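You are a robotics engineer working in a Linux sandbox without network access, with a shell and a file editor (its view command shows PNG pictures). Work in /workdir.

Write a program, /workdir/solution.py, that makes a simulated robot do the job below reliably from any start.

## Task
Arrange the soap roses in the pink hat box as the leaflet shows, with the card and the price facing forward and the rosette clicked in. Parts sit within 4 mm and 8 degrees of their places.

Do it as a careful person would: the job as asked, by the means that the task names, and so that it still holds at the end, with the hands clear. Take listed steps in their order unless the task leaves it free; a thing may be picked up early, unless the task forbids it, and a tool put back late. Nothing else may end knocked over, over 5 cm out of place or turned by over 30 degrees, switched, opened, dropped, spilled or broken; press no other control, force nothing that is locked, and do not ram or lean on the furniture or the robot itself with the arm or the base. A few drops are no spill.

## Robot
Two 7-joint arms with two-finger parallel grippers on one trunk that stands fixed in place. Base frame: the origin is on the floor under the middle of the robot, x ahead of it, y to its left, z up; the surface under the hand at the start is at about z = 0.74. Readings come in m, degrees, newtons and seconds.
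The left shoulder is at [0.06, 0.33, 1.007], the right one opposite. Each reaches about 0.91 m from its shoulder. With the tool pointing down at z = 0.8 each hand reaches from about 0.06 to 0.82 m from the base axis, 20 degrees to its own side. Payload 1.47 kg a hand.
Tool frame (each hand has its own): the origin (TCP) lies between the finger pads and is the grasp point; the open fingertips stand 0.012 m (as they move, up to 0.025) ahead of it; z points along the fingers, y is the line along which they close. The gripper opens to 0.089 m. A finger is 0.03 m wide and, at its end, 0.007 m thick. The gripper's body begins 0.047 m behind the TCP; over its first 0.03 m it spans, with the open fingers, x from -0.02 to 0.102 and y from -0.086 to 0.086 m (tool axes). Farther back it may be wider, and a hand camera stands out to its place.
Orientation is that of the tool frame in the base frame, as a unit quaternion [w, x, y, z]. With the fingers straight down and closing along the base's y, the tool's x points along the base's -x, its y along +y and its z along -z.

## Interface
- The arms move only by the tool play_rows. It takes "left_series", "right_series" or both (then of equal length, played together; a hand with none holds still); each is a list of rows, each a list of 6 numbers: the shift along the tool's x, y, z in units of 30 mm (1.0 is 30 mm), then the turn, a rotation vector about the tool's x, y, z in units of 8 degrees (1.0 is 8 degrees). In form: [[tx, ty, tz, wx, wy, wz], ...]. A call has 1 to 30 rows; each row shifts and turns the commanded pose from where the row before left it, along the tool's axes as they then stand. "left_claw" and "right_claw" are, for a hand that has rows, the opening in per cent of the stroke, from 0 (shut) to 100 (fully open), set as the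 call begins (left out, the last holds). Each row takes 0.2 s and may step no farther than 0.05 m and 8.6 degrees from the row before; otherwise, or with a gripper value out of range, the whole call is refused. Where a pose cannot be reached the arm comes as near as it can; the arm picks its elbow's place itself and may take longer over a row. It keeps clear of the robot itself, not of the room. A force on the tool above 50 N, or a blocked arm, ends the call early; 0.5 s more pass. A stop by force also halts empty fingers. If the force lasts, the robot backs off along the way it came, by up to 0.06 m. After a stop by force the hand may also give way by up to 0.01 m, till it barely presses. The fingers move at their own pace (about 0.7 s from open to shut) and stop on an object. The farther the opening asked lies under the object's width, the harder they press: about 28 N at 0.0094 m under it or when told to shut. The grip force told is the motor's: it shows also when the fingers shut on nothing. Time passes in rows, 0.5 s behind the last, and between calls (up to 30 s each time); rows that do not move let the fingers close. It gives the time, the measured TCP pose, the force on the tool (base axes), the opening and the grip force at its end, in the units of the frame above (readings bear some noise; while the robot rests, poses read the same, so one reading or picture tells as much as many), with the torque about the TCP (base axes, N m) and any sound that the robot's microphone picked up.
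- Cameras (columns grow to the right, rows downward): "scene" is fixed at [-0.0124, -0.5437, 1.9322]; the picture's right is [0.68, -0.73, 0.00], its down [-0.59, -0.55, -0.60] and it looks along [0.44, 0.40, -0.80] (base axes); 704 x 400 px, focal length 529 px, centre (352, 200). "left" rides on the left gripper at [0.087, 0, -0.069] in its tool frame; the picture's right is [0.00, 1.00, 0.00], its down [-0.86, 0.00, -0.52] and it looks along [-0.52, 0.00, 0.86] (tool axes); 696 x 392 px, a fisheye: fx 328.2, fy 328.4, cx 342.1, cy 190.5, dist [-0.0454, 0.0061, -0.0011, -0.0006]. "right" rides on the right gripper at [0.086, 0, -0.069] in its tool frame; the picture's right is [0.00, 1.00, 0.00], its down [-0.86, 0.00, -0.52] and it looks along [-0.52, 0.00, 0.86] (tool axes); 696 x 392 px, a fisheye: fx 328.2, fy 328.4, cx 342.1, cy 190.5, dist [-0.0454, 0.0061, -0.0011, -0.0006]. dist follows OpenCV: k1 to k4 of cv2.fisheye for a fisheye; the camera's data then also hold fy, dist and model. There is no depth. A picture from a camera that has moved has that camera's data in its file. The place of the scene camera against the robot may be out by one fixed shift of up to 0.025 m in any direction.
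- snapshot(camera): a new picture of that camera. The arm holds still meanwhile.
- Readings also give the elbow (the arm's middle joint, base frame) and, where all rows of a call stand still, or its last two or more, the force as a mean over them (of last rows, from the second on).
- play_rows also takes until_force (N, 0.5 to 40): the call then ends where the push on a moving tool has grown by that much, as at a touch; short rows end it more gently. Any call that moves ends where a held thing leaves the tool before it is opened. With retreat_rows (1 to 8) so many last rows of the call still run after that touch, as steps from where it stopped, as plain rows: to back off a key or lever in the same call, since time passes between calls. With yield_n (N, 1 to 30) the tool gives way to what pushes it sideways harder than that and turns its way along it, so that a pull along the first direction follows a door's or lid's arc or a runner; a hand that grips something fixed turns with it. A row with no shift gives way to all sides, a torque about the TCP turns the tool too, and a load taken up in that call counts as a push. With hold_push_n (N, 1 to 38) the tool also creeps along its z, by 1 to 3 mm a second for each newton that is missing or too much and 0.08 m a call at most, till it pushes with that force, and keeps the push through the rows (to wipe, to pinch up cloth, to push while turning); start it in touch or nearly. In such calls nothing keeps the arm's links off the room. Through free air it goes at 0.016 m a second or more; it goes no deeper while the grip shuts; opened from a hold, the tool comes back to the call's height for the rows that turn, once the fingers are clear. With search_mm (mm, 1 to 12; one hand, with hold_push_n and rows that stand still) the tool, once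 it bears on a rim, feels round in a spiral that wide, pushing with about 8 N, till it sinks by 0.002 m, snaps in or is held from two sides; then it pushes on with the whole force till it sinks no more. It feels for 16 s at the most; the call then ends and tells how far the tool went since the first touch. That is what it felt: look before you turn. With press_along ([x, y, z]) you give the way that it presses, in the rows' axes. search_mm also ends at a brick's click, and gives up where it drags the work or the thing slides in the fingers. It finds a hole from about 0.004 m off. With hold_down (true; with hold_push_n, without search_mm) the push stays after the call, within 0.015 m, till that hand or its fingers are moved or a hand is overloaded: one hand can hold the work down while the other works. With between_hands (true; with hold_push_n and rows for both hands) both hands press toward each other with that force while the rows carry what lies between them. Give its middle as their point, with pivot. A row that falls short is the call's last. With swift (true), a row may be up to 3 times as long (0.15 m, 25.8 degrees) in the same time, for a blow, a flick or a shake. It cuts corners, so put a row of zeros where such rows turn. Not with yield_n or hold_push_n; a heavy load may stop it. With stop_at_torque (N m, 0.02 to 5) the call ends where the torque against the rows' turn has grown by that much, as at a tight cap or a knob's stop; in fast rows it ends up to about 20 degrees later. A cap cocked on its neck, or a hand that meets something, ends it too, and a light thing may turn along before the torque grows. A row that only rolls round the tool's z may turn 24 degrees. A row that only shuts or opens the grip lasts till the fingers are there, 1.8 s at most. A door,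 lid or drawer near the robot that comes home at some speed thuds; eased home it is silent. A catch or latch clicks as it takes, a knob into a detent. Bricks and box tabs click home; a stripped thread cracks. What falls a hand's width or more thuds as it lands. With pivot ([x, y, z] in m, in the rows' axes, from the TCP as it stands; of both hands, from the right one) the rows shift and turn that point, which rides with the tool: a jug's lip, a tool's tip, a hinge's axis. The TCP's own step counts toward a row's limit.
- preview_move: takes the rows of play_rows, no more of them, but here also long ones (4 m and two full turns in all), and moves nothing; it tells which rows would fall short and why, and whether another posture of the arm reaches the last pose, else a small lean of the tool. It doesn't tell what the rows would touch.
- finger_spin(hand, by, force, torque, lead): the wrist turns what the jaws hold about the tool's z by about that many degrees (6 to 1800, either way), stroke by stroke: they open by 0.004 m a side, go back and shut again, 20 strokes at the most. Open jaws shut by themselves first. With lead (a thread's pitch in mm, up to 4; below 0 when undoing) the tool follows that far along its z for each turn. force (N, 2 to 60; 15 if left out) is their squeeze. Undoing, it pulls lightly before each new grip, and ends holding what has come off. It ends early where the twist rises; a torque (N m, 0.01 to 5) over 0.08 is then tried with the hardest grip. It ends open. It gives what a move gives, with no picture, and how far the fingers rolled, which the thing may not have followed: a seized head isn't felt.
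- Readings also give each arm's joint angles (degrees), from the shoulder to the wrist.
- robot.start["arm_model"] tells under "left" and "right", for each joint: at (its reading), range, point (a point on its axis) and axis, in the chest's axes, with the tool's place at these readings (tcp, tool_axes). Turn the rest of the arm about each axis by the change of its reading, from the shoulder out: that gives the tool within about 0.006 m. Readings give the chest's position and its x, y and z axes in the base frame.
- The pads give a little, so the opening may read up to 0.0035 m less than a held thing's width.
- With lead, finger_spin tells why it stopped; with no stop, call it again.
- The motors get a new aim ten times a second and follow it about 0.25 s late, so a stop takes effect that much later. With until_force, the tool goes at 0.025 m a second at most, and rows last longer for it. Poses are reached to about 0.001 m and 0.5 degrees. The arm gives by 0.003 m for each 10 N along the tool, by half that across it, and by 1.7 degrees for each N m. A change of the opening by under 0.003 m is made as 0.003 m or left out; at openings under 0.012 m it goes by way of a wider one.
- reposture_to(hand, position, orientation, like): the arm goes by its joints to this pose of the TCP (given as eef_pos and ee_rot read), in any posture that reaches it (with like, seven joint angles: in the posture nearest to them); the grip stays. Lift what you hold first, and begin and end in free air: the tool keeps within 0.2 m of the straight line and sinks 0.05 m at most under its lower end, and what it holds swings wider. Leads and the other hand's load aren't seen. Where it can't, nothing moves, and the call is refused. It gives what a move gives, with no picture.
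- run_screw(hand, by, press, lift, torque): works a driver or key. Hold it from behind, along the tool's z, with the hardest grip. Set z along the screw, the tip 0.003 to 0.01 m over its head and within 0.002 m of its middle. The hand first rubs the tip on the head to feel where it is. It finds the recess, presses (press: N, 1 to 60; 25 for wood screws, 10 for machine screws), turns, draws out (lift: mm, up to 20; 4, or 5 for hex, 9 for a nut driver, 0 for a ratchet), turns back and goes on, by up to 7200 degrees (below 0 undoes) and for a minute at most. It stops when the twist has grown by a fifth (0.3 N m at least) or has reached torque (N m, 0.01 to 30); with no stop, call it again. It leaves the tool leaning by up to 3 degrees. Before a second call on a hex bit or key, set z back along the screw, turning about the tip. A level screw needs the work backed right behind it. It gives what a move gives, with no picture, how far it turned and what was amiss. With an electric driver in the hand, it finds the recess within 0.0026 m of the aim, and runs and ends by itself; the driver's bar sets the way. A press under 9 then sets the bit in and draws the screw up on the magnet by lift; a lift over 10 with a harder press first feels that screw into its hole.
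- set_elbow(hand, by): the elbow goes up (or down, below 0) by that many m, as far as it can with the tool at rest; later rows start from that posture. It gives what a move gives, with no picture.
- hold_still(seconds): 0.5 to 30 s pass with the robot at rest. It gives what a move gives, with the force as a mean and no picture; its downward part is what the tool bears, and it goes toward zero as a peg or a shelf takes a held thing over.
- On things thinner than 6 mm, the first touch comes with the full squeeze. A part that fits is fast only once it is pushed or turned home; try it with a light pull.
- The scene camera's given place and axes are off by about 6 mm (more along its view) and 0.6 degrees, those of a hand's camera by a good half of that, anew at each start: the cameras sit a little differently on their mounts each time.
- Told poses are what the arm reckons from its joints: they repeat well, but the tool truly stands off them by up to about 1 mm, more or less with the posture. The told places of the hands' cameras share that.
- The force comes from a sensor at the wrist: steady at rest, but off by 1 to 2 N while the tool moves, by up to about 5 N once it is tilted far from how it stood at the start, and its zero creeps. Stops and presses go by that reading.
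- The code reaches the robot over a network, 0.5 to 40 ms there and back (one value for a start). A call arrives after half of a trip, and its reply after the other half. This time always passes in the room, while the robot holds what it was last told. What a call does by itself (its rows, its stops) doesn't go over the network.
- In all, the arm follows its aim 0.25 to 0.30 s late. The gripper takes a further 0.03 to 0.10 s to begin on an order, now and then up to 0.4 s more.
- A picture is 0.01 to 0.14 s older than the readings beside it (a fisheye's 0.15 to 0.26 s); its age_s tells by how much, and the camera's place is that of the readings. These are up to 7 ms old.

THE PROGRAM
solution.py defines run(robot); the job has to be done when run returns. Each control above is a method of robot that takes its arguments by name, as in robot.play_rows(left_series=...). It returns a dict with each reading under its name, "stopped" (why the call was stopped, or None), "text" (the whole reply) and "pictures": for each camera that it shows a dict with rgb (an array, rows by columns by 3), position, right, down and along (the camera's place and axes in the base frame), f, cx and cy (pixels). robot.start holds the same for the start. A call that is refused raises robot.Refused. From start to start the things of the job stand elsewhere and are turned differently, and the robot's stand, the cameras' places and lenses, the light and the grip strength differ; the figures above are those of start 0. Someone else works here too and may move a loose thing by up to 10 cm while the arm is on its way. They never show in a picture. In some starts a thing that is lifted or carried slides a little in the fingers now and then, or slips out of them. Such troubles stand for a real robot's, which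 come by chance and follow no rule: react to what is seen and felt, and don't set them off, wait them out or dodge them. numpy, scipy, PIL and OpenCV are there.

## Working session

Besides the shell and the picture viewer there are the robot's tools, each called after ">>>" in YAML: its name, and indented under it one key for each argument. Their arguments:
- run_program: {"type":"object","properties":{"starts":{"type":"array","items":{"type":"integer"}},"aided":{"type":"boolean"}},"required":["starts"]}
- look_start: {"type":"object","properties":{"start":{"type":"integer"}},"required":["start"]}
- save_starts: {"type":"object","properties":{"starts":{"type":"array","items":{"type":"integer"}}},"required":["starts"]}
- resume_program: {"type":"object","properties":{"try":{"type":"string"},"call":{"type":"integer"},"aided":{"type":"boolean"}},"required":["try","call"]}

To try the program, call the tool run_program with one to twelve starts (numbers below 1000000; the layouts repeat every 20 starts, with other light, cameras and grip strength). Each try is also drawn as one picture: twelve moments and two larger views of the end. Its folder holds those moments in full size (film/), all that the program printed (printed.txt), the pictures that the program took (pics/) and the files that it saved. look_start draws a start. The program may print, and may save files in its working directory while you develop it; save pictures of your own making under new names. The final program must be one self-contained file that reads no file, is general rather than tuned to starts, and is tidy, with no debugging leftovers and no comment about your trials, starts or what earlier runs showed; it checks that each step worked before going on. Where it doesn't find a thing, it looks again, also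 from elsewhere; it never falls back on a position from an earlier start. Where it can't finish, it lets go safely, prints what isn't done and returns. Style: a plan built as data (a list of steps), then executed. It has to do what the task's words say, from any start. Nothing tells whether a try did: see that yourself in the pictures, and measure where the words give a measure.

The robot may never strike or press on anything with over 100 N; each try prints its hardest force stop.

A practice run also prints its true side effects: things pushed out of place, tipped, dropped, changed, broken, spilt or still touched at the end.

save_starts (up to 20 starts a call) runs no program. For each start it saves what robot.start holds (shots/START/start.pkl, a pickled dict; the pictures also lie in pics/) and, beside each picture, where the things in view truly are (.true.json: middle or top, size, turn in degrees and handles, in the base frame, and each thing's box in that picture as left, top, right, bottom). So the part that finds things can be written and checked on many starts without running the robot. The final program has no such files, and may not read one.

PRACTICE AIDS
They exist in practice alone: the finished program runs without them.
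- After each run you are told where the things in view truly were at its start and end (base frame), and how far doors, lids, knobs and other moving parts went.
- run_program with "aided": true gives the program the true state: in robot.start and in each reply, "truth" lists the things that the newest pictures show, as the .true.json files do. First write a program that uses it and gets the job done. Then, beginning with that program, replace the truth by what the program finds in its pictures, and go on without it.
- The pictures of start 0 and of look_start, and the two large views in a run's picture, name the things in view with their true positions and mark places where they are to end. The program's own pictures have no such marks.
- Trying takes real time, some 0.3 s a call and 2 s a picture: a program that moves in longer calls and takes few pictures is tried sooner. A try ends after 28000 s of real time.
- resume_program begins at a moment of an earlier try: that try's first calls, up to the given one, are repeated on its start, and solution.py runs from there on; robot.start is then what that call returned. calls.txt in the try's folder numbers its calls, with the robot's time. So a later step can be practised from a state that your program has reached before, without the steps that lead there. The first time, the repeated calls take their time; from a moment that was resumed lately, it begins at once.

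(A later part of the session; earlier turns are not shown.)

View /workdir/v/a.png

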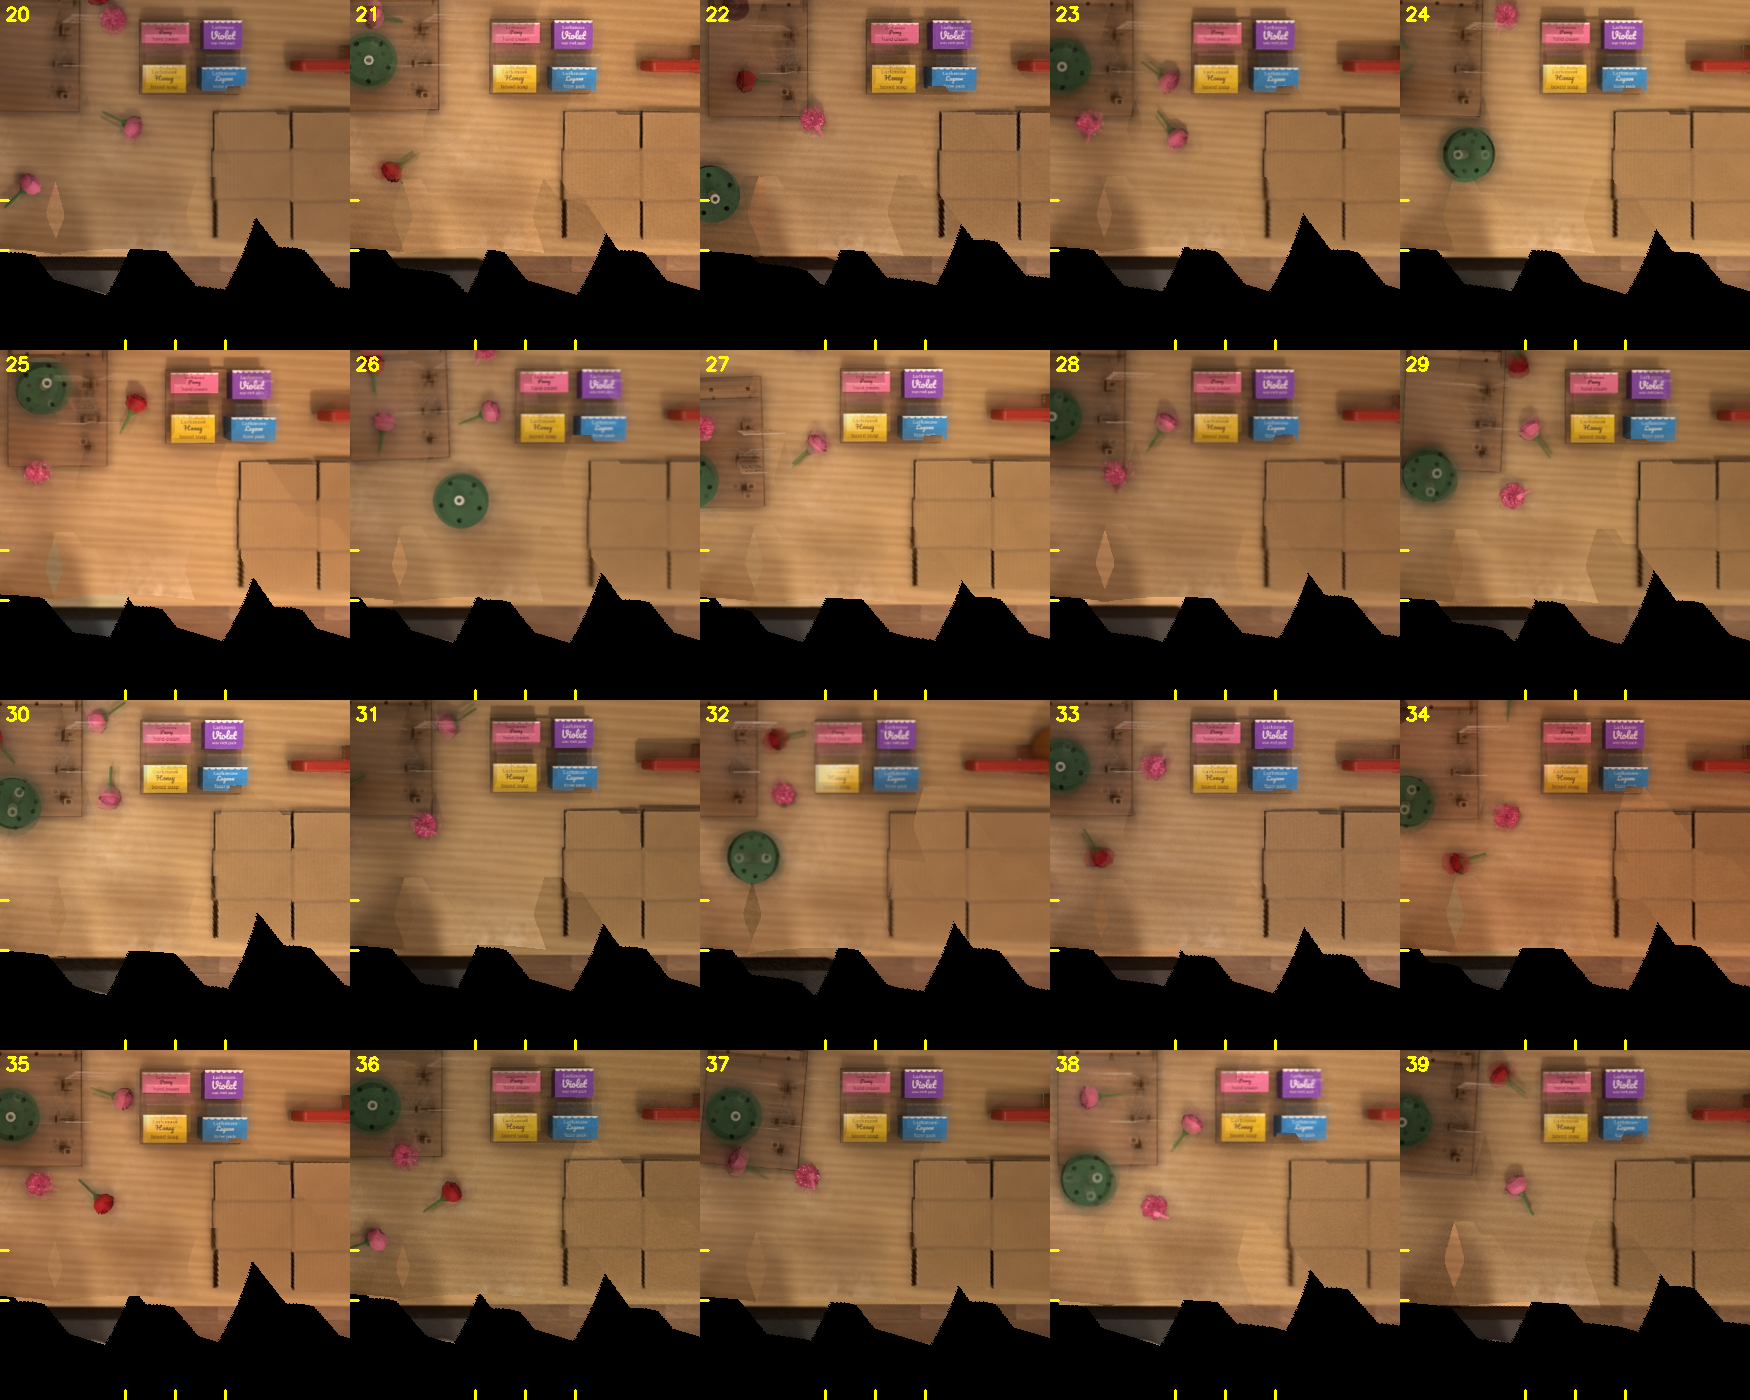

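```bash
cd /workdir && wc -l src/*.py dev/hooks.py && cat src/10_geo.py src/15_const.py src/17_things.py
```

```text
   169 src/10_geo.py
    34 src/15_const.py
   124 src/17_things.py
   142 src/20_pic.py
   104 src/25_fit.py
   175 src/30_find.py
   115 src/32_loose.py
    54 src/40_scene.py
   325 src/50_arm.py
   118 src/60_grips.py
   594 src/70_job.py
    64 src/90_plan.py
    93 dev/hooks.py
  2111 total
import itertools
from collections import Counter
from contextlib import contextmanager, suppress
from copy import copy
from dataclasses import dataclass, replace
from functools import cache, cached_property

import cv2
import numpy as np
from numpy.linalg import inv as inverse
from scipy import ndimage
from scipy.optimize import least_squares
from scipy.spatial.distance import cdist
from scipy.spatial.transform import Rotation

X, Y, Z = np.eye(3)


# ---------------------------------------------------------------- geometry

def norm(v):
    return np.linalg.norm(v, axis=-1)


def unit(v):
    v = np.asarray(v, float)
    return v / (norm(v)[..., None] + 1e-12)


def heading(degrees):
    a = np.radians(degrees)
    return np.stack([np.cos(a), np.sin(a), np.zeros_like(a)], -1)


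def azimuth(v):
    return np.degrees(np.arctan2(v[..., 1], v[..., 0]))


def wrap(degrees, period=360):
    return (degrees + period / 2) % period - period / 2


def angle(a, b):
    return np.degrees(np.arccos(np.clip((unit(a) * unit(b)).sum(-1), -1, 1)))


def turn(axis, degrees):
    return Rotation.from_rotvec(unit(axis) * np.radians(degrees)).as_matrix()


def axes(z, x):
    """The rotation with this z axis whose x axis is nearest to the given one."""
    z = unit(z)
    x = unit(x - z * (z @ x))
    return np.column_stack([x, np.cross(z, x), z])


def frame(p=(0, 0, 0), R=np.eye(3)):
    T = np.eye(4)
    T[:3, :3], T[:3, 3] = R, p
    return T


def carry(T, points):
    """Points given in the frame T (or in each of many frames), in the outer frame."""
    points = np.asarray(points, float)
    if T.ndim == 2:
        return points @ T[:3, :3].T + T[:3, 3]
    return points @ np.swapaxes(T[:, :3, :3], 1, 2) + T[:, None, :3, 3]


def shifted(T, by):
    T = T.copy()
    T[..., :3, 3] += by
    return T


def nudged(T, x):
    """T shifted by x[:3] and turned by the rotation vector x[3:], both in its own axes."""
    return T @ frame(x[:3], Rotation.from_rotvec(x[3:6]).as_matrix())


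def apart(A, B):
    """The angle in degrees between two frames, or between each of many."""
    return np.degrees(np.arccos(np.clip(((A[..., :3, :3] * B[..., :3, :3]).sum((-1, -2)) - 1) / 2, -1, 1)))


def spins(count):
    return np.array([frame(R=turn(Z, 360 * k / count)) for k in range(count)])


def ring(radius, count, z=0.0, first=0.0):
    return radius * heading(first + np.arange(count) * 360 / count) + z * Z


def sphere(count):
    """Directions spread evenly all round."""
    z = np.linspace(-1, 1, count + 2)[1:-1]
    return np.sqrt(1 - z ** 2)[:, None] * heading(137.508 * np.arange(count)) + z[:, None] * Z


def grid(*ranges):
    return np.array(list(itertools.product(*ranges)), float)


class Kinematics:
    """Forward and inverse kinematics of one arm, for many poses at once."""

    def __init__(self, model, chest):
        self.at = np.radians(model['at'])
        self.low, self.high = np.radians(model['range']).T + np.radians([[8], [-8]])
        self.low[3], self.high[3] = np.radians([24, 150])
        self.points = np.array(model['point']) + chest
        self.axes = unit(model['axis'])
        self.cross = np.array([np.cross(np.eye(3), a) for a in self.axes])
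        tool_axes = Rotation.from_matrix(np.array(model['tool_axes']).T).as_matrix()
        self.tool = frame(np.array(model['tcp']) + chest, tool_axes)
        self.shoulder = self.points[0]

    def forward(self, q):
        """The tool's poses, the joints' axes and a point on each of them."""
        n = len(q)
        T = np.tile(np.eye(4), (n, 1, 1))
        R, t = T[:, :3, :3], T[:, :3, 3]
        directions, points = np.empty((n, 7, 3)), np.empty((n, 7, 3))
        for j, K in enumerate(self.cross):
            directions[:, j], points[:, j] = R @ self.axes[j], R @ self.points[j] + t
            a = (q[:, j] - self.at[j])[:, None, None]
            R = R @ (np.eye(3) + np.sin(a) * K + (1 - np.cos(a)) * (K @ K))
            t = points[:, j] - R @ self.points[j]
        T[:, :3, :3], T[:, :3, 3] = R, t
        return T @ self.tool, directions, points

    def follow(self, poses, q, swing=None, steps=20):
        """Joint angles for the poses, reached from q, and which of them are reached."""
        for step in range(steps):
            T, directions, points = self.forward(q)
            spin = Rotation.from_matrix(poses[:, :3, :3] @ np.swapaxes(T[:, :3, :3], 1, 2))
            error = np.c_[poses[:, :3, 3] - T[:, :3, 3], 0.25 * spin.as_rotvec()]
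            J = np.concatenate([np.cross(directions, T[:, None, :3, 3] - points), 0.25 * directions], 2)
            pull = np.zeros_like(q)
            if swing is not None and step < steps - 10:
                pull[:, 2] = 0.5 * (swing - q[:, 2])
            ease = np.where((q <= self.low) | (q >= self.high), 0.05, 1.0) * [1, 1, 0.5, 1, 1, 1, 1]
            Jw = J * ease[:, :, None]
            rest = error - np.einsum('nji,nj->ni', J, pull)
            move = Jw @ np.linalg.solve(np.swapaxes(J, 1, 2) @ Jw + 2e-5 * np.eye(6), rest[:, :, None])
            move = move[:, :, 0] + pull
            move /= np.maximum(1, np.abs(move).max(1, keepdims=True) / 0.4)
            q = np.clip(q + move, self.low, self.high)
        return q, norm(error) < 0.001

    def solve(self, poses):
        """Joint angles for the poses, with the elbow as high as may be, and which are reached."""
        poses = np.asarray(poses).reshape(-1, 4, 4)
        best, done = np.zeros((len(poses), 7)), np.zeros(len(poses), bool)
        wrist = poses[:, :3, 3] - 0.25 * poses[:, :3, 2] - self.shoulder
        for swing in np.radians([0, 35, -35]):
            todo = np.flatnonzero(~done & (norm(wrist) < 0.76))
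            if not len(todo):
                break
            q = np.tile(np.radians([0.0, 10, 0, 95, 0, 85, 0]), (len(todo), 1))
            q[:, 0] = -np.sign(self.shoulder[1]) * np.radians(azimuth(wrist[todo]))
            T, directions, _ = self.forward(q)
            E = np.swapaxes(T[:, :3, :3], 1, 2) @ poses[todo, :3, :3]
            twist = np.arctan2(E[:, 1, 0] - E[:, 0, 1], E[:, 0, 0] + E[:, 1, 1])
            q[:, 6] = twist * np.sign((directions[:, 6] * T[:, :3, 2]).sum(1))
            best[todo], done[todo] = self.follow(poses[todo], q, swing, 32)
        return best, done
# ---------------------------------------------------------------- the things' measures (m)

TABLE, RACKS = 0.74, 0.034

# The box's frame: origin in the middle of the foam's top, x to the box's front, z up.
FOAM = TABLE + 0.070
BOX_RADIUS, RIM = 0.0985, 0.012
OUTER_HOLES = ring(0.0775, 10)
KEY_TOP = 0.010
SOCKET = np.array([0.1048, -0.0397, 0.006])
POCKET = np.array([0.1000, 0.0467, 0.006])
POCKET_TOP = POCKET + grid([-0.003, 0.003], [-0.01, 0, 0.01, 0.016], [0])

# The riser's frame: origin in the middle of its top, x to one of its holes.
RISER_RADIUS, RISER_HEIGHT, TUBE = 0.0515, 0.028, 0.030
INNER_HOLES = ring(0.037, 5)

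STROKE = 0.089
CAMERA = frame([0.0865, 0, -0.069], axes([-0.517, 0, 0.856], Y))


def reach(width):
    """How far the fingertips stand ahead of the TCP at this opening."""
    return np.sqrt(0.055 ** 2 - (width / 2 - 0.009) ** 2) - 0.030


def finger_blocks(width):
    """Both fingers as blocks in the tool frame, each given by its ranges in x, y and z."""
    pad, tip = width / 2, reach(width)
    one = [[(-0.016, 0.016), (pad, pad + 0.007), (tip - 0.012, tip)],
           [(-0.016, 0.016), (pad, pad + 0.013), (tip - 0.043, tip - 0.012)],
           [(-0.011, 0.011), (pad, pad + 0.027), (tip - 0.058, tip - 0.040)],
           [(-0.009, 0.009), (0.01, max(pad + 0.045, 0.07)), (-0.062, tip - 0.055)]]
    return one + [[x, (-y[1], -y[0]), z] for x, y, z in one]
# ---------------------------------------------------------------- the things' shapes
# A loose thing's z axis points to the end that goes into its place, its x axis out of its face.

def lathe(*profile):
    """The corners of a convex body round the z axis, from its radii and their heights."""
    return np.concatenate([ring(radius, 12, z) for radius, z in profile])


@dataclass
class Coat:
    """Convex bodies of one colour. Pixels of the hiding colours tell nothing about them."""
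    colour: str
    bodies: list
    weight: float = 1.0
    hiding: tuple = ()


@dataclass
class Solid:
    """A block with these half sizes; with two of them, a cylinder's radius and half height."""
    pose: np.ndarray
    half: tuple

    def distance(self, points):
        p = np.abs((points - self.pose[:3, 3]) @ self.pose[:3, :3])
        if len(self.half) == 2:
            p = np.stack([np.hypot(p[..., 0], p[..., 1]), p[..., 2]], -1)
        p = p - self.half
        return norm(np.maximum(p, 0)) + np.minimum(p.max(-1), 0)

    def balls(self, pose):
        """Spheres that fill it, in the frame in which its thing has this pose."""
        half = np.r_[self.half[0], self.half][-3:]
        radius = max(half.min(), 0.005)
        filling = balls(radius, *[np.linspace(-1, 1, int(np.ceil(h / radius))) * max(h - radius, 0) for h in half])
        return carry_balls(pose @ self.pose, filling)


def rod(radius, low, high):
    return Solid(frame((low + high) / 2 * Z), (radius, (high - low) / 2))


def block(*ranges):
    return Solid(frame(np.mean(ranges, 1)), tuple(np.ptp(ranges, axis=1) / 2))


def balls(radius, *ranges):
    """Spheres on a grid, each a row of x, y, z and radius."""
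    return grid(*ranges, [radius])


def carry_balls(T, spheres):
    return np.c_[carry(T, spheres[:, :3]), spheres[:, 3]]


STEM = [lathe((0.0025, 0.0), (0.0025, 0.0395), (0.0012, 0.041)), lathe((0.0026, 0.002), (0.0055, -0.004))]
HEAD = [lathe((0.008, -0.008), (0.0165, -0.014), (0.0195, -0.023), (0.0185, -0.034), (0.013, -0.040))]
POST = [grid([-0.0027, 0.014], [-0.0045, 0.0045], [-0.005, 0.005]), lathe((0.003, 0.005), (0.003, 0.0205), (0.0014, 0.0225))]
SATIN = [lathe((0.016, 0.0125), (0.0246, 0.019), (0.0246, 0.0255), (0.013, 0.032))[:, ::-1] - 0.0055 * Z]
CARD = [grid([-0.001, 0.001], [-0.028, 0.028], [-0.019, 0.019])]
STICK = [lathe((0.0013, 0.022), (0.0013, 0.095))]
PRICE = [grid([-0.0008, 0.0008], [-0.021, 0.021], [-0.014, 0.028])]
TAB = [grid([-0.0008, 0.0008], [-0.015, 0.015], [0.028, 0.058])]

SOLIDS = {
    'box': [rod(BOX_RADIUS + 0.002, TABLE - FOAM, RIM), block((0.095, 0.114), (-0.05, -0.03), (-0.022, 0.006)),
            block((0.088, 0.106), (0.027, 0.066), (-0.022, 0.006))],
    'riser': [rod(RISER_RADIUS, -RISER_HEIGHT, 0), rod(0.008, 0, TUBE)],
    'rose': [rod(0.02, -0.039, -0.008), rod(0.003, -0.008, 0.041)],
    'rosette': [Solid(frame([0.023, 0, -0.0055], axes(X, Z)), (0.024, 0.008)), block((-0.003, 0.015), (-0.005, 0.005), (-0.005, 0.022))],
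    'price': [block((-0.001, 0.001), (-0.021, 0.021), (-0.014, 0.058))],
    'card': [block((-0.001, 0.001), (-0.028, 0.028), (-0.019, 0.019)), rod(0.002, 0.019, 0.097)],
}

# The two wooden boards that the parts come on: their holes as seen from above, and their bodies.
PLATE = block((-0.131, 0.131), (-0.1, 0.1), (0, 0.008))
RACK_ROWS, RACK_HOLES = 0.0673 * np.array([1.5, 0.5, -0.5, -1.5]), 0.0673 * np.array([-1, 0, 1])
RACK_BARS = [block((x - 0.0155, x + 0.0155), (-0.093, 0.093), (0, RACKS)) for x in RACK_ROWS]
HOLDERS = np.array([[0.030, -0.065, 0], [-0.035, -0.062, 0], [-0.094, -0.061, 0]])
BOARDS = [(grid(RACK_ROWS, RACK_HOLES, [0]), [PLATE, *RACK_BARS]),
          (np.r_[grid(RACK_ROWS[:1], RACK_HOLES, [0]), HOLDERS],
           [PLATE, RACK_BARS[0], *[Solid(frame(at + RACKS / 2 * Z), (0.009, y, RACKS / 2)) for at, y in zip(HOLDERS, (0.009, 0.02, 0.009))]])]


@dataclass(eq=False)
class Thing:
    kind: str
    pose: np.ndarray
    colour: str = ''
    score: float = 0.0
    place: object = None
    retries: int = 0
    held: str = ''

    @property
    def at(self):
        return self.pose[:3, 3]

    @property
    def upright(self):
        return self.kind == 'riser' or self.pose[2, 2] < -0.9

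    @property
    def name(self):
        return f'{self.colour} {self.kind}'.strip()

    @property
    def solids(self):
        return [Solid(self.pose @ solid.pose, solid.half) for solid in SOLIDS[self.kind]]

    @property
    def coats(self):
        if self.kind == 'rose' and self.held == 'head':
            return [Coat('stem', STEM)]
        if self.kind == 'rose' and (self.held or self.upright):
            return [Coat(self.colour, HEAD, 0.15)]
        if self.kind == 'rose':
            return [Coat('stem', STEM, 1.0, (self.colour,)), Coat(self.colour, HEAD, 0.25, ('stem',))]
        if self.kind == 'rosette':
            bodies = [body * [1, 0.7 if self.held else 1, 1] for body in POST + SATIN]
            return [Coat('satin' if self.held else 'post', bodies[:2]), Coat('satin', bodies, 0.6)]
        if self.kind == 'card' and self.held:
            return [Coat('white', CARD, 0.02, ('satin',)), Coat('line', STICK)]
        return [Coat('white', CARD if self.kind == 'card' else PRICE + TAB if self.held else PRICE, hiding=('satin',))]
```

```bash
cd /workdir && cat src/20_pic.py src/25_fit.py
```

```text
# ---------------------------------------------------------------- pictures

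def ramp(x, low, high):
    """0 at low, 1 at high, straight in between."""
    return np.clip((x - low) / (high - low), 0, 1)


def band(x, low, high, soft):
    return ramp(x, low - soft, low + soft) * ramp(x, high + soft, high - soft)


# Each takes a pixel's brightness, red and blue (logarithms, the wood's being 0) and gives 0 to 1.
COLOURS = {
    'wood': lambda l, r, b: band(r + 0.5 * b + 0.08 * l, -0.06, 0.15, 0.02) * band(b, -0.3, 0.15, 0.02) * ramp(l, -1.7, -1.4),
    'warm': lambda l, r, b: ramp(b, 0.2, 0.0),
    'green': lambda l, r, b: ramp(-r - 0.5 * np.maximum(b, 0), 0.12, 0.42) * ramp(b, 0.3, 0.2),
    'stem': lambda l, r, b: ramp(-r, 0.12, 0.42) * ramp(-b, 0.01, 0.11),
    'foam': lambda l, r, b: ramp(-r, 0.3, 0.45) * band(b, -0.1, 0.2, 0.04),
    'cream': lambda l, r, b: ramp(0.4 * b - r - 0.11 * l, 0.1, 0.16) * band(r, -0.33, 0.04, 0.03) * band(b, -0.1, 0.4, 0.04),
    'pink': lambda l, r, b: ramp(b, 0.2, 0.45) * ramp(r, 0.1, 0.3) * ramp(r - b, 0.45, 0.2),
    'red': lambda l, r, b: ramp(r, 0.35, 0.7) * ramp(r - b, 0.2, 0.45) * ramp(b, 0.0, 0.15),
    'satin': lambda l, r, b: ramp(b, 0.15, 0.4) * ramp(r + b, 0.35, 0.75),
    'paper': lambda l, r, b: ramp(b, 0.08, 0.2) * ramp(r - b, 0.5, 0.3) * ramp(l, -1.3, -1.0),
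    'white': lambda l, r, b: ramp(b - r, 0.07, 0.16) * ramp(r + b, 0.34, 0.24) * ramp(r + b, -0.16, -0.08) * ramp(l, -1.3, -1.0),
    'hole': lambda l, r, b: ramp(cv2.morphologyEx(l, cv2.MORPH_BLACKHAT, disc(7)), 0.25, 0.7) * ramp(r, -0.2, -0.1),
    'dark': lambda l, r, b: ramp(l, -0.95, -1.25) * ramp(r + 0.11 * l, 0, -0.06),
    'box': lambda l, r, b: band(r, -0.07, 0.3, 0.05) * band(b, 0.2, 0.48, 0.05),
}


class Camera:
    """What is learnt about a hand's camera: how it sits on its mount, how far its arm's readings are off, how it shows the wood."""

    def __init__(self):
        self.offset, self.shift = np.eye(4), np.zeros(3)
        self.wood = None


class Picture:
    """A fisheye picture with its place, and maps of how well each pixel fits the job's colours."""

    def __init__(self, data, camera, opening):
        self.rgb, self.camera, self.opening = data['rgb'], camera, opening
        self.maps, self.screen = {}, None
        told = np.column_stack([data['right'], data['down'], data['along']])
        self.told = frame(data['position'], Rotation.from_matrix(told).as_matrix())
        self.focal, self.centre = np.array([data['f'], data['fy']]), np.array([data['cx'], data['cy']])
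        self.lens = np.r_[data['dist'][::-1], 1]
        self.size = np.array(self.rgb.shape[1::-1])

    @property
    def pose(self):
        return shifted(self.told, self.camera.shift) @ self.camera.offset

    @property
    def eye(self):
        return self.pose[:3, 3]

    def project(self, points, pose=None):
        pose = self.pose if pose is None else pose
        v = (points - pose[:3, 3]) @ pose[:3, :3]
        r = np.hypot(v[..., 0], v[..., 1]) + 1e-12
        theta = np.minimum(np.arctan2(r, v[..., 2]), 1.6)
        return v[..., :2] * (theta * np.polyval(self.lens, theta ** 2) / r)[..., None] * self.focal + self.centre

    def rays(self, pixels):
        xy = (np.asarray(pixels, float) - self.centre) / self.focal
        r = theta = norm(xy) + 1e-12
        for _ in range(6):
            theta = r / np.polyval(self.lens, np.minimum(theta, 1.6) ** 2)
        v = np.concatenate([xy * (np.sin(theta) / r)[..., None], np.cos(theta)[..., None]], -1)
        return v @ self.pose[:3, :3].T

    def on_level(self, pixels, z):
        rays = self.rays(pixels)
        return self.eye + rays * ((z - self.eye[2]) / np.minimum(rays[..., 2], -1e-3))[..., None]

    def hides(self, points):
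        """Which of the points lie behind the screen, a drum as wide as the box, given by the middle of its top."""
        sight, off = self.eye - points, (self.screen - points)[..., :2]
        below = (self.screen[2] - points[..., 2]) / np.maximum(sight[..., 2], 1e-3)
        share = np.clip((off * sight[..., :2]).sum(-1) / (norm(sight[..., :2]) ** 2 + 1e-9), 0, below)
        return (below > 0) & (norm(off - share[..., None] * sight[..., :2]) < BOX_RADIUS)

    def behind(self, screen):
        picture = copy(self)
        picture.screen = screen
        return picture

    def read(self, image, points):
        """The image's values where the points show; 0 outside of it and behind the screen."""
        pixels = self.project(points).astype(np.float32).reshape(-1, 2)
        if self.screen is not None:
            pixels[self.hides(points).ravel()] = -9
        count = len(pixels)
        if not count:
            return np.zeros(points.shape[:-1] + image.shape[2:])
        pixels = np.resize(pixels, (-(-count // 500), 500, 2))
        values = cv2.remap(image, pixels, None, cv2.INTER_LINEAR)
        return values.reshape(-1, *image.shape[2:])[:count].reshape(*points.shape[:-1], *image.shape[2:])

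    @property
    def raw_tones(self):
        """Per pixel the logarithms of brightness, red over green and blue over green."""
        r, g, b = np.log(cv2.GaussianBlur(self.rgb.astype(np.float32), (0, 0), 0.8) + 6).transpose(2, 0, 1)
        return np.dstack([np.maximum(np.maximum(r, g), b), r - g, b - g])

    @property
    def tones(self):
        return self.raw_tones - self.camera.wood

    @cached_property
    def seen(self):
        """1 where the pixel shows the room, 0 at the own fingers and the picture's edges."""
        seen = np.zeros(self.rgb.shape[:2], np.float32)
        cv2.circle(seen, tuple(self.centre.astype(int).tolist()), 325, 1.0, -1)
        seen[:3], seen[-32:] = 0, 0
        for block in finger_blocks(self.opening):
            corners = self.project(grid(*block), CAMERA @ self.camera.offset)
            cv2.fillConvexPoly(seen, cv2.convexHull(corners.astype(np.int32)), 0.0)
        return cv2.erode(seen, np.ones((11, 11)))

    @cached_property
    def bare(self):
        """1 where nothing but wood shows."""
        return cv2.GaussianBlur(self.map('wood'), (0, 0), 1.2)

    def map(self, colour):
        if colour not in self.maps:
            self.maps[colour] = (255 * COLOURS[colour](*self.tones.transpose(2, 0, 1)) * self.seen).astype(np.uint8)
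        return self.maps[colour] / np.float32(255)


def learn_wood(camera, pictures):
    """Takes the commonest colour on the table as the camera's reference."""
    table = grid(np.arange(0.25, 0.75, 0.01), np.arange(-0.45, 0.55, 0.01), [TABLE])
    tones = np.concatenate([p.read(p.raw_tones, table) for p in pictures])
    tones = tones[tones[:, 0] > np.log(60)]
    wood = np.median(tones, 0)
    for _ in range(4):
        wood = np.median(tones[norm(tones[:, 1:] - wood[1:]) < 0.12], 0)
    camera.wood = wood.astype(np.float32)
# ---------------------------------------------------------------- fitting shapes to pictures

class Patch:
    """The part of a picture around a point, as a pinhole camera aimed at it would show it, with its rows along a given way."""

    def __init__(self, picture, centre, along, half, coats, step):
        self.picture, self.step, self.middle = picture, step, round(half / step)
        self.depth = norm(centre - picture.eye)
        view = frame(picture.eye, axes(centre - picture.eye, along))
        self.view = inverse(view)
        self.points = carry(view, level_grid(self.depth * Z, half, step).swapaxes(0, 1))
        self.shown = [self.shade(coat.colour) for coat in coats]
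        self.other = [(1 - shown) * (1 - np.max([self.shade(c) for c in ('dark', *coat.hiding)], 0)) * self.read(picture.seen)
                      for coat, shown in zip(coats, self.shown)]
        self.gain = [shown - other for shown, other in zip(self.shown, self.other)]

    def read(self, image):
        return self.picture.read(image, self.points)

    def shade(self, colour):
        return {'post': self.pale_satin, 'line': self.lines}.get(colour, lambda: self.read(self.picture.map(colour)))()

    def lines(self):
        """Where a thin line of any colour runs along the rows."""
        light = np.sqrt(self.read(self.picture.rgb) / self.read(self.picture.rgb).mean(dtype=np.float32))
        light = cv2.GaussianBlur(light, (0, 0), 0.003 / self.step, sigmaY=0.0004 / self.step)
        above, below = [light - np.roll(light, round(by / self.step), 0) for by in (0.003, -0.003)]
        return ramp(np.sqrt(np.maximum((above * below).sum(-1), 0)), 0.01, 0.14) * self.read(self.picture.seen)

    def pale_satin(self):
        satin, depth = self.shade('satin'), self.read(self.picture.tones)[..., 1:].sum(-1)
        usual = np.percentile(depth[satin > 0.9], 60) if (satin > 0.9).any() else 0
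        pale = satin * ramp(depth, 0.93 * usual, 0.8 * usual).astype(np.float32)
        return cv2.morphologyEx(pale, cv2.MORPH_OPEN, disc(0.0015 / self.step))

    def project(self, poses, points):
        v = carry(self.view @ poses, points)
        return v[..., :2] / np.maximum(v[..., 2:], 0.01) * self.depth / self.step + self.middle

    def cover(self, image, poses, bodies):
        """For each pose the image's sum (mm^2) over what the bodies cover."""
        corners = [self.project(poses, body) for body in bodies]
        every = np.concatenate(corners, 1)
        low = np.clip(every.min(1) - 1, 0, len(image) - 1).astype(int)
        high = np.clip(every.max(1) + 2, low + 1, len(image)).astype(int)
        corners = [np.round((c - low[:, None]) * 16).astype(np.int32) for c in corners]
        sums = np.zeros(len(poses))
        for k, ((left, top), (right, bottom)) in enumerate(zip(low, high)):
            mask = np.zeros((bottom - top, right - left), np.uint8)
            for c in corners:
                cv2.fillConvexPoly(mask, cv2.convexHull(c[k]), 1, shift=4)
            sums[k] = cv2.mean(image[top:bottom, left:right], mask)[0] * cv2.countNonZero(mask)
        return sums * (1000 * self.step) ** 2


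def search(score, count, rounds, size=40):
    """The point near the origin with the highest score, by random trials that narrow down."""
    random = np.random.default_rng(0)
    weights = np.log(size // 4 + 0.5) - np.log(np.arange(1, size // 4 + 1))
    weights /= weights.sum()
    mean, covariance = np.zeros(count), np.eye(count)
    for _ in range(rounds):
        steps = random.standard_normal((size // 2, count)) @ np.linalg.cholesky(covariance).T
        steps = np.r_[steps, -steps]
        best = steps[np.argsort(-score(mean + steps))[:len(weights)]]
        mean = mean + weights @ best
        covariance = 0.5 * covariance + 0.5 * (best.T * weights) @ best + 1e-8 * np.eye(count)
    return mean


def nudges(x):
    T = np.tile(np.eye(4), (len(x), 1, 1))
    T[:, :3, :3], T[:, :3, 3] = Rotation.from_rotvec(x[:, 3:]).as_matrix(), x[:, :3]
    return T


class Sight:
    """A shape and the parts of some pictures where it is expected."""

    def __init__(self, coats, pictures, pose, margin=0.02, step=0.0005):
        self.coats = coats
        corners = np.concatenate([body for coat in coats for body in coat.bodies])
        middle = (corners.min(0) + corners.max(0)) / 2
        half = norm(corners - middle).max() + margin
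        self.patches = [Patch(picture, carry(pose, middle), pose[:3, 2], half, coats, step) for picture in pictures]

    def sums(self, layer, poses):
        return np.array([[patch.cover(image, poses, coat.bodies) for coat, image in zip(self.coats, getattr(patch, layer))]
                         for patch in self.patches])

    def score(self, poses):
        return np.array([coat.weight for coat in self.coats]) @ self.sums('gain', poses).sum(0)

    def fit(self, pose, slack, about=None, rounds=22):
        """The best pose near the given one; slack tells how far it may be off along and about the axes of a frame."""
        about = pose if about is None else about
        free, inner = np.diag(slack)[np.flatnonzero(slack)], inverse(about) @ pose
        x = search(lambda x: self.score(about @ nudges(x @ free) @ inner) - 2 * (x ** 2).sum(1), len(free), rounds)
        return nudged(about, x @ free) @ inner

    def match(self, pose):
        """For each picture and coat, the share of its area in sight that has the right colour."""
        shown, other = self.sums('shown', pose[None])[..., 0], self.sums('other', pose[None])[..., 0]
        return (shown + 2) / (shown + other + 4)
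```

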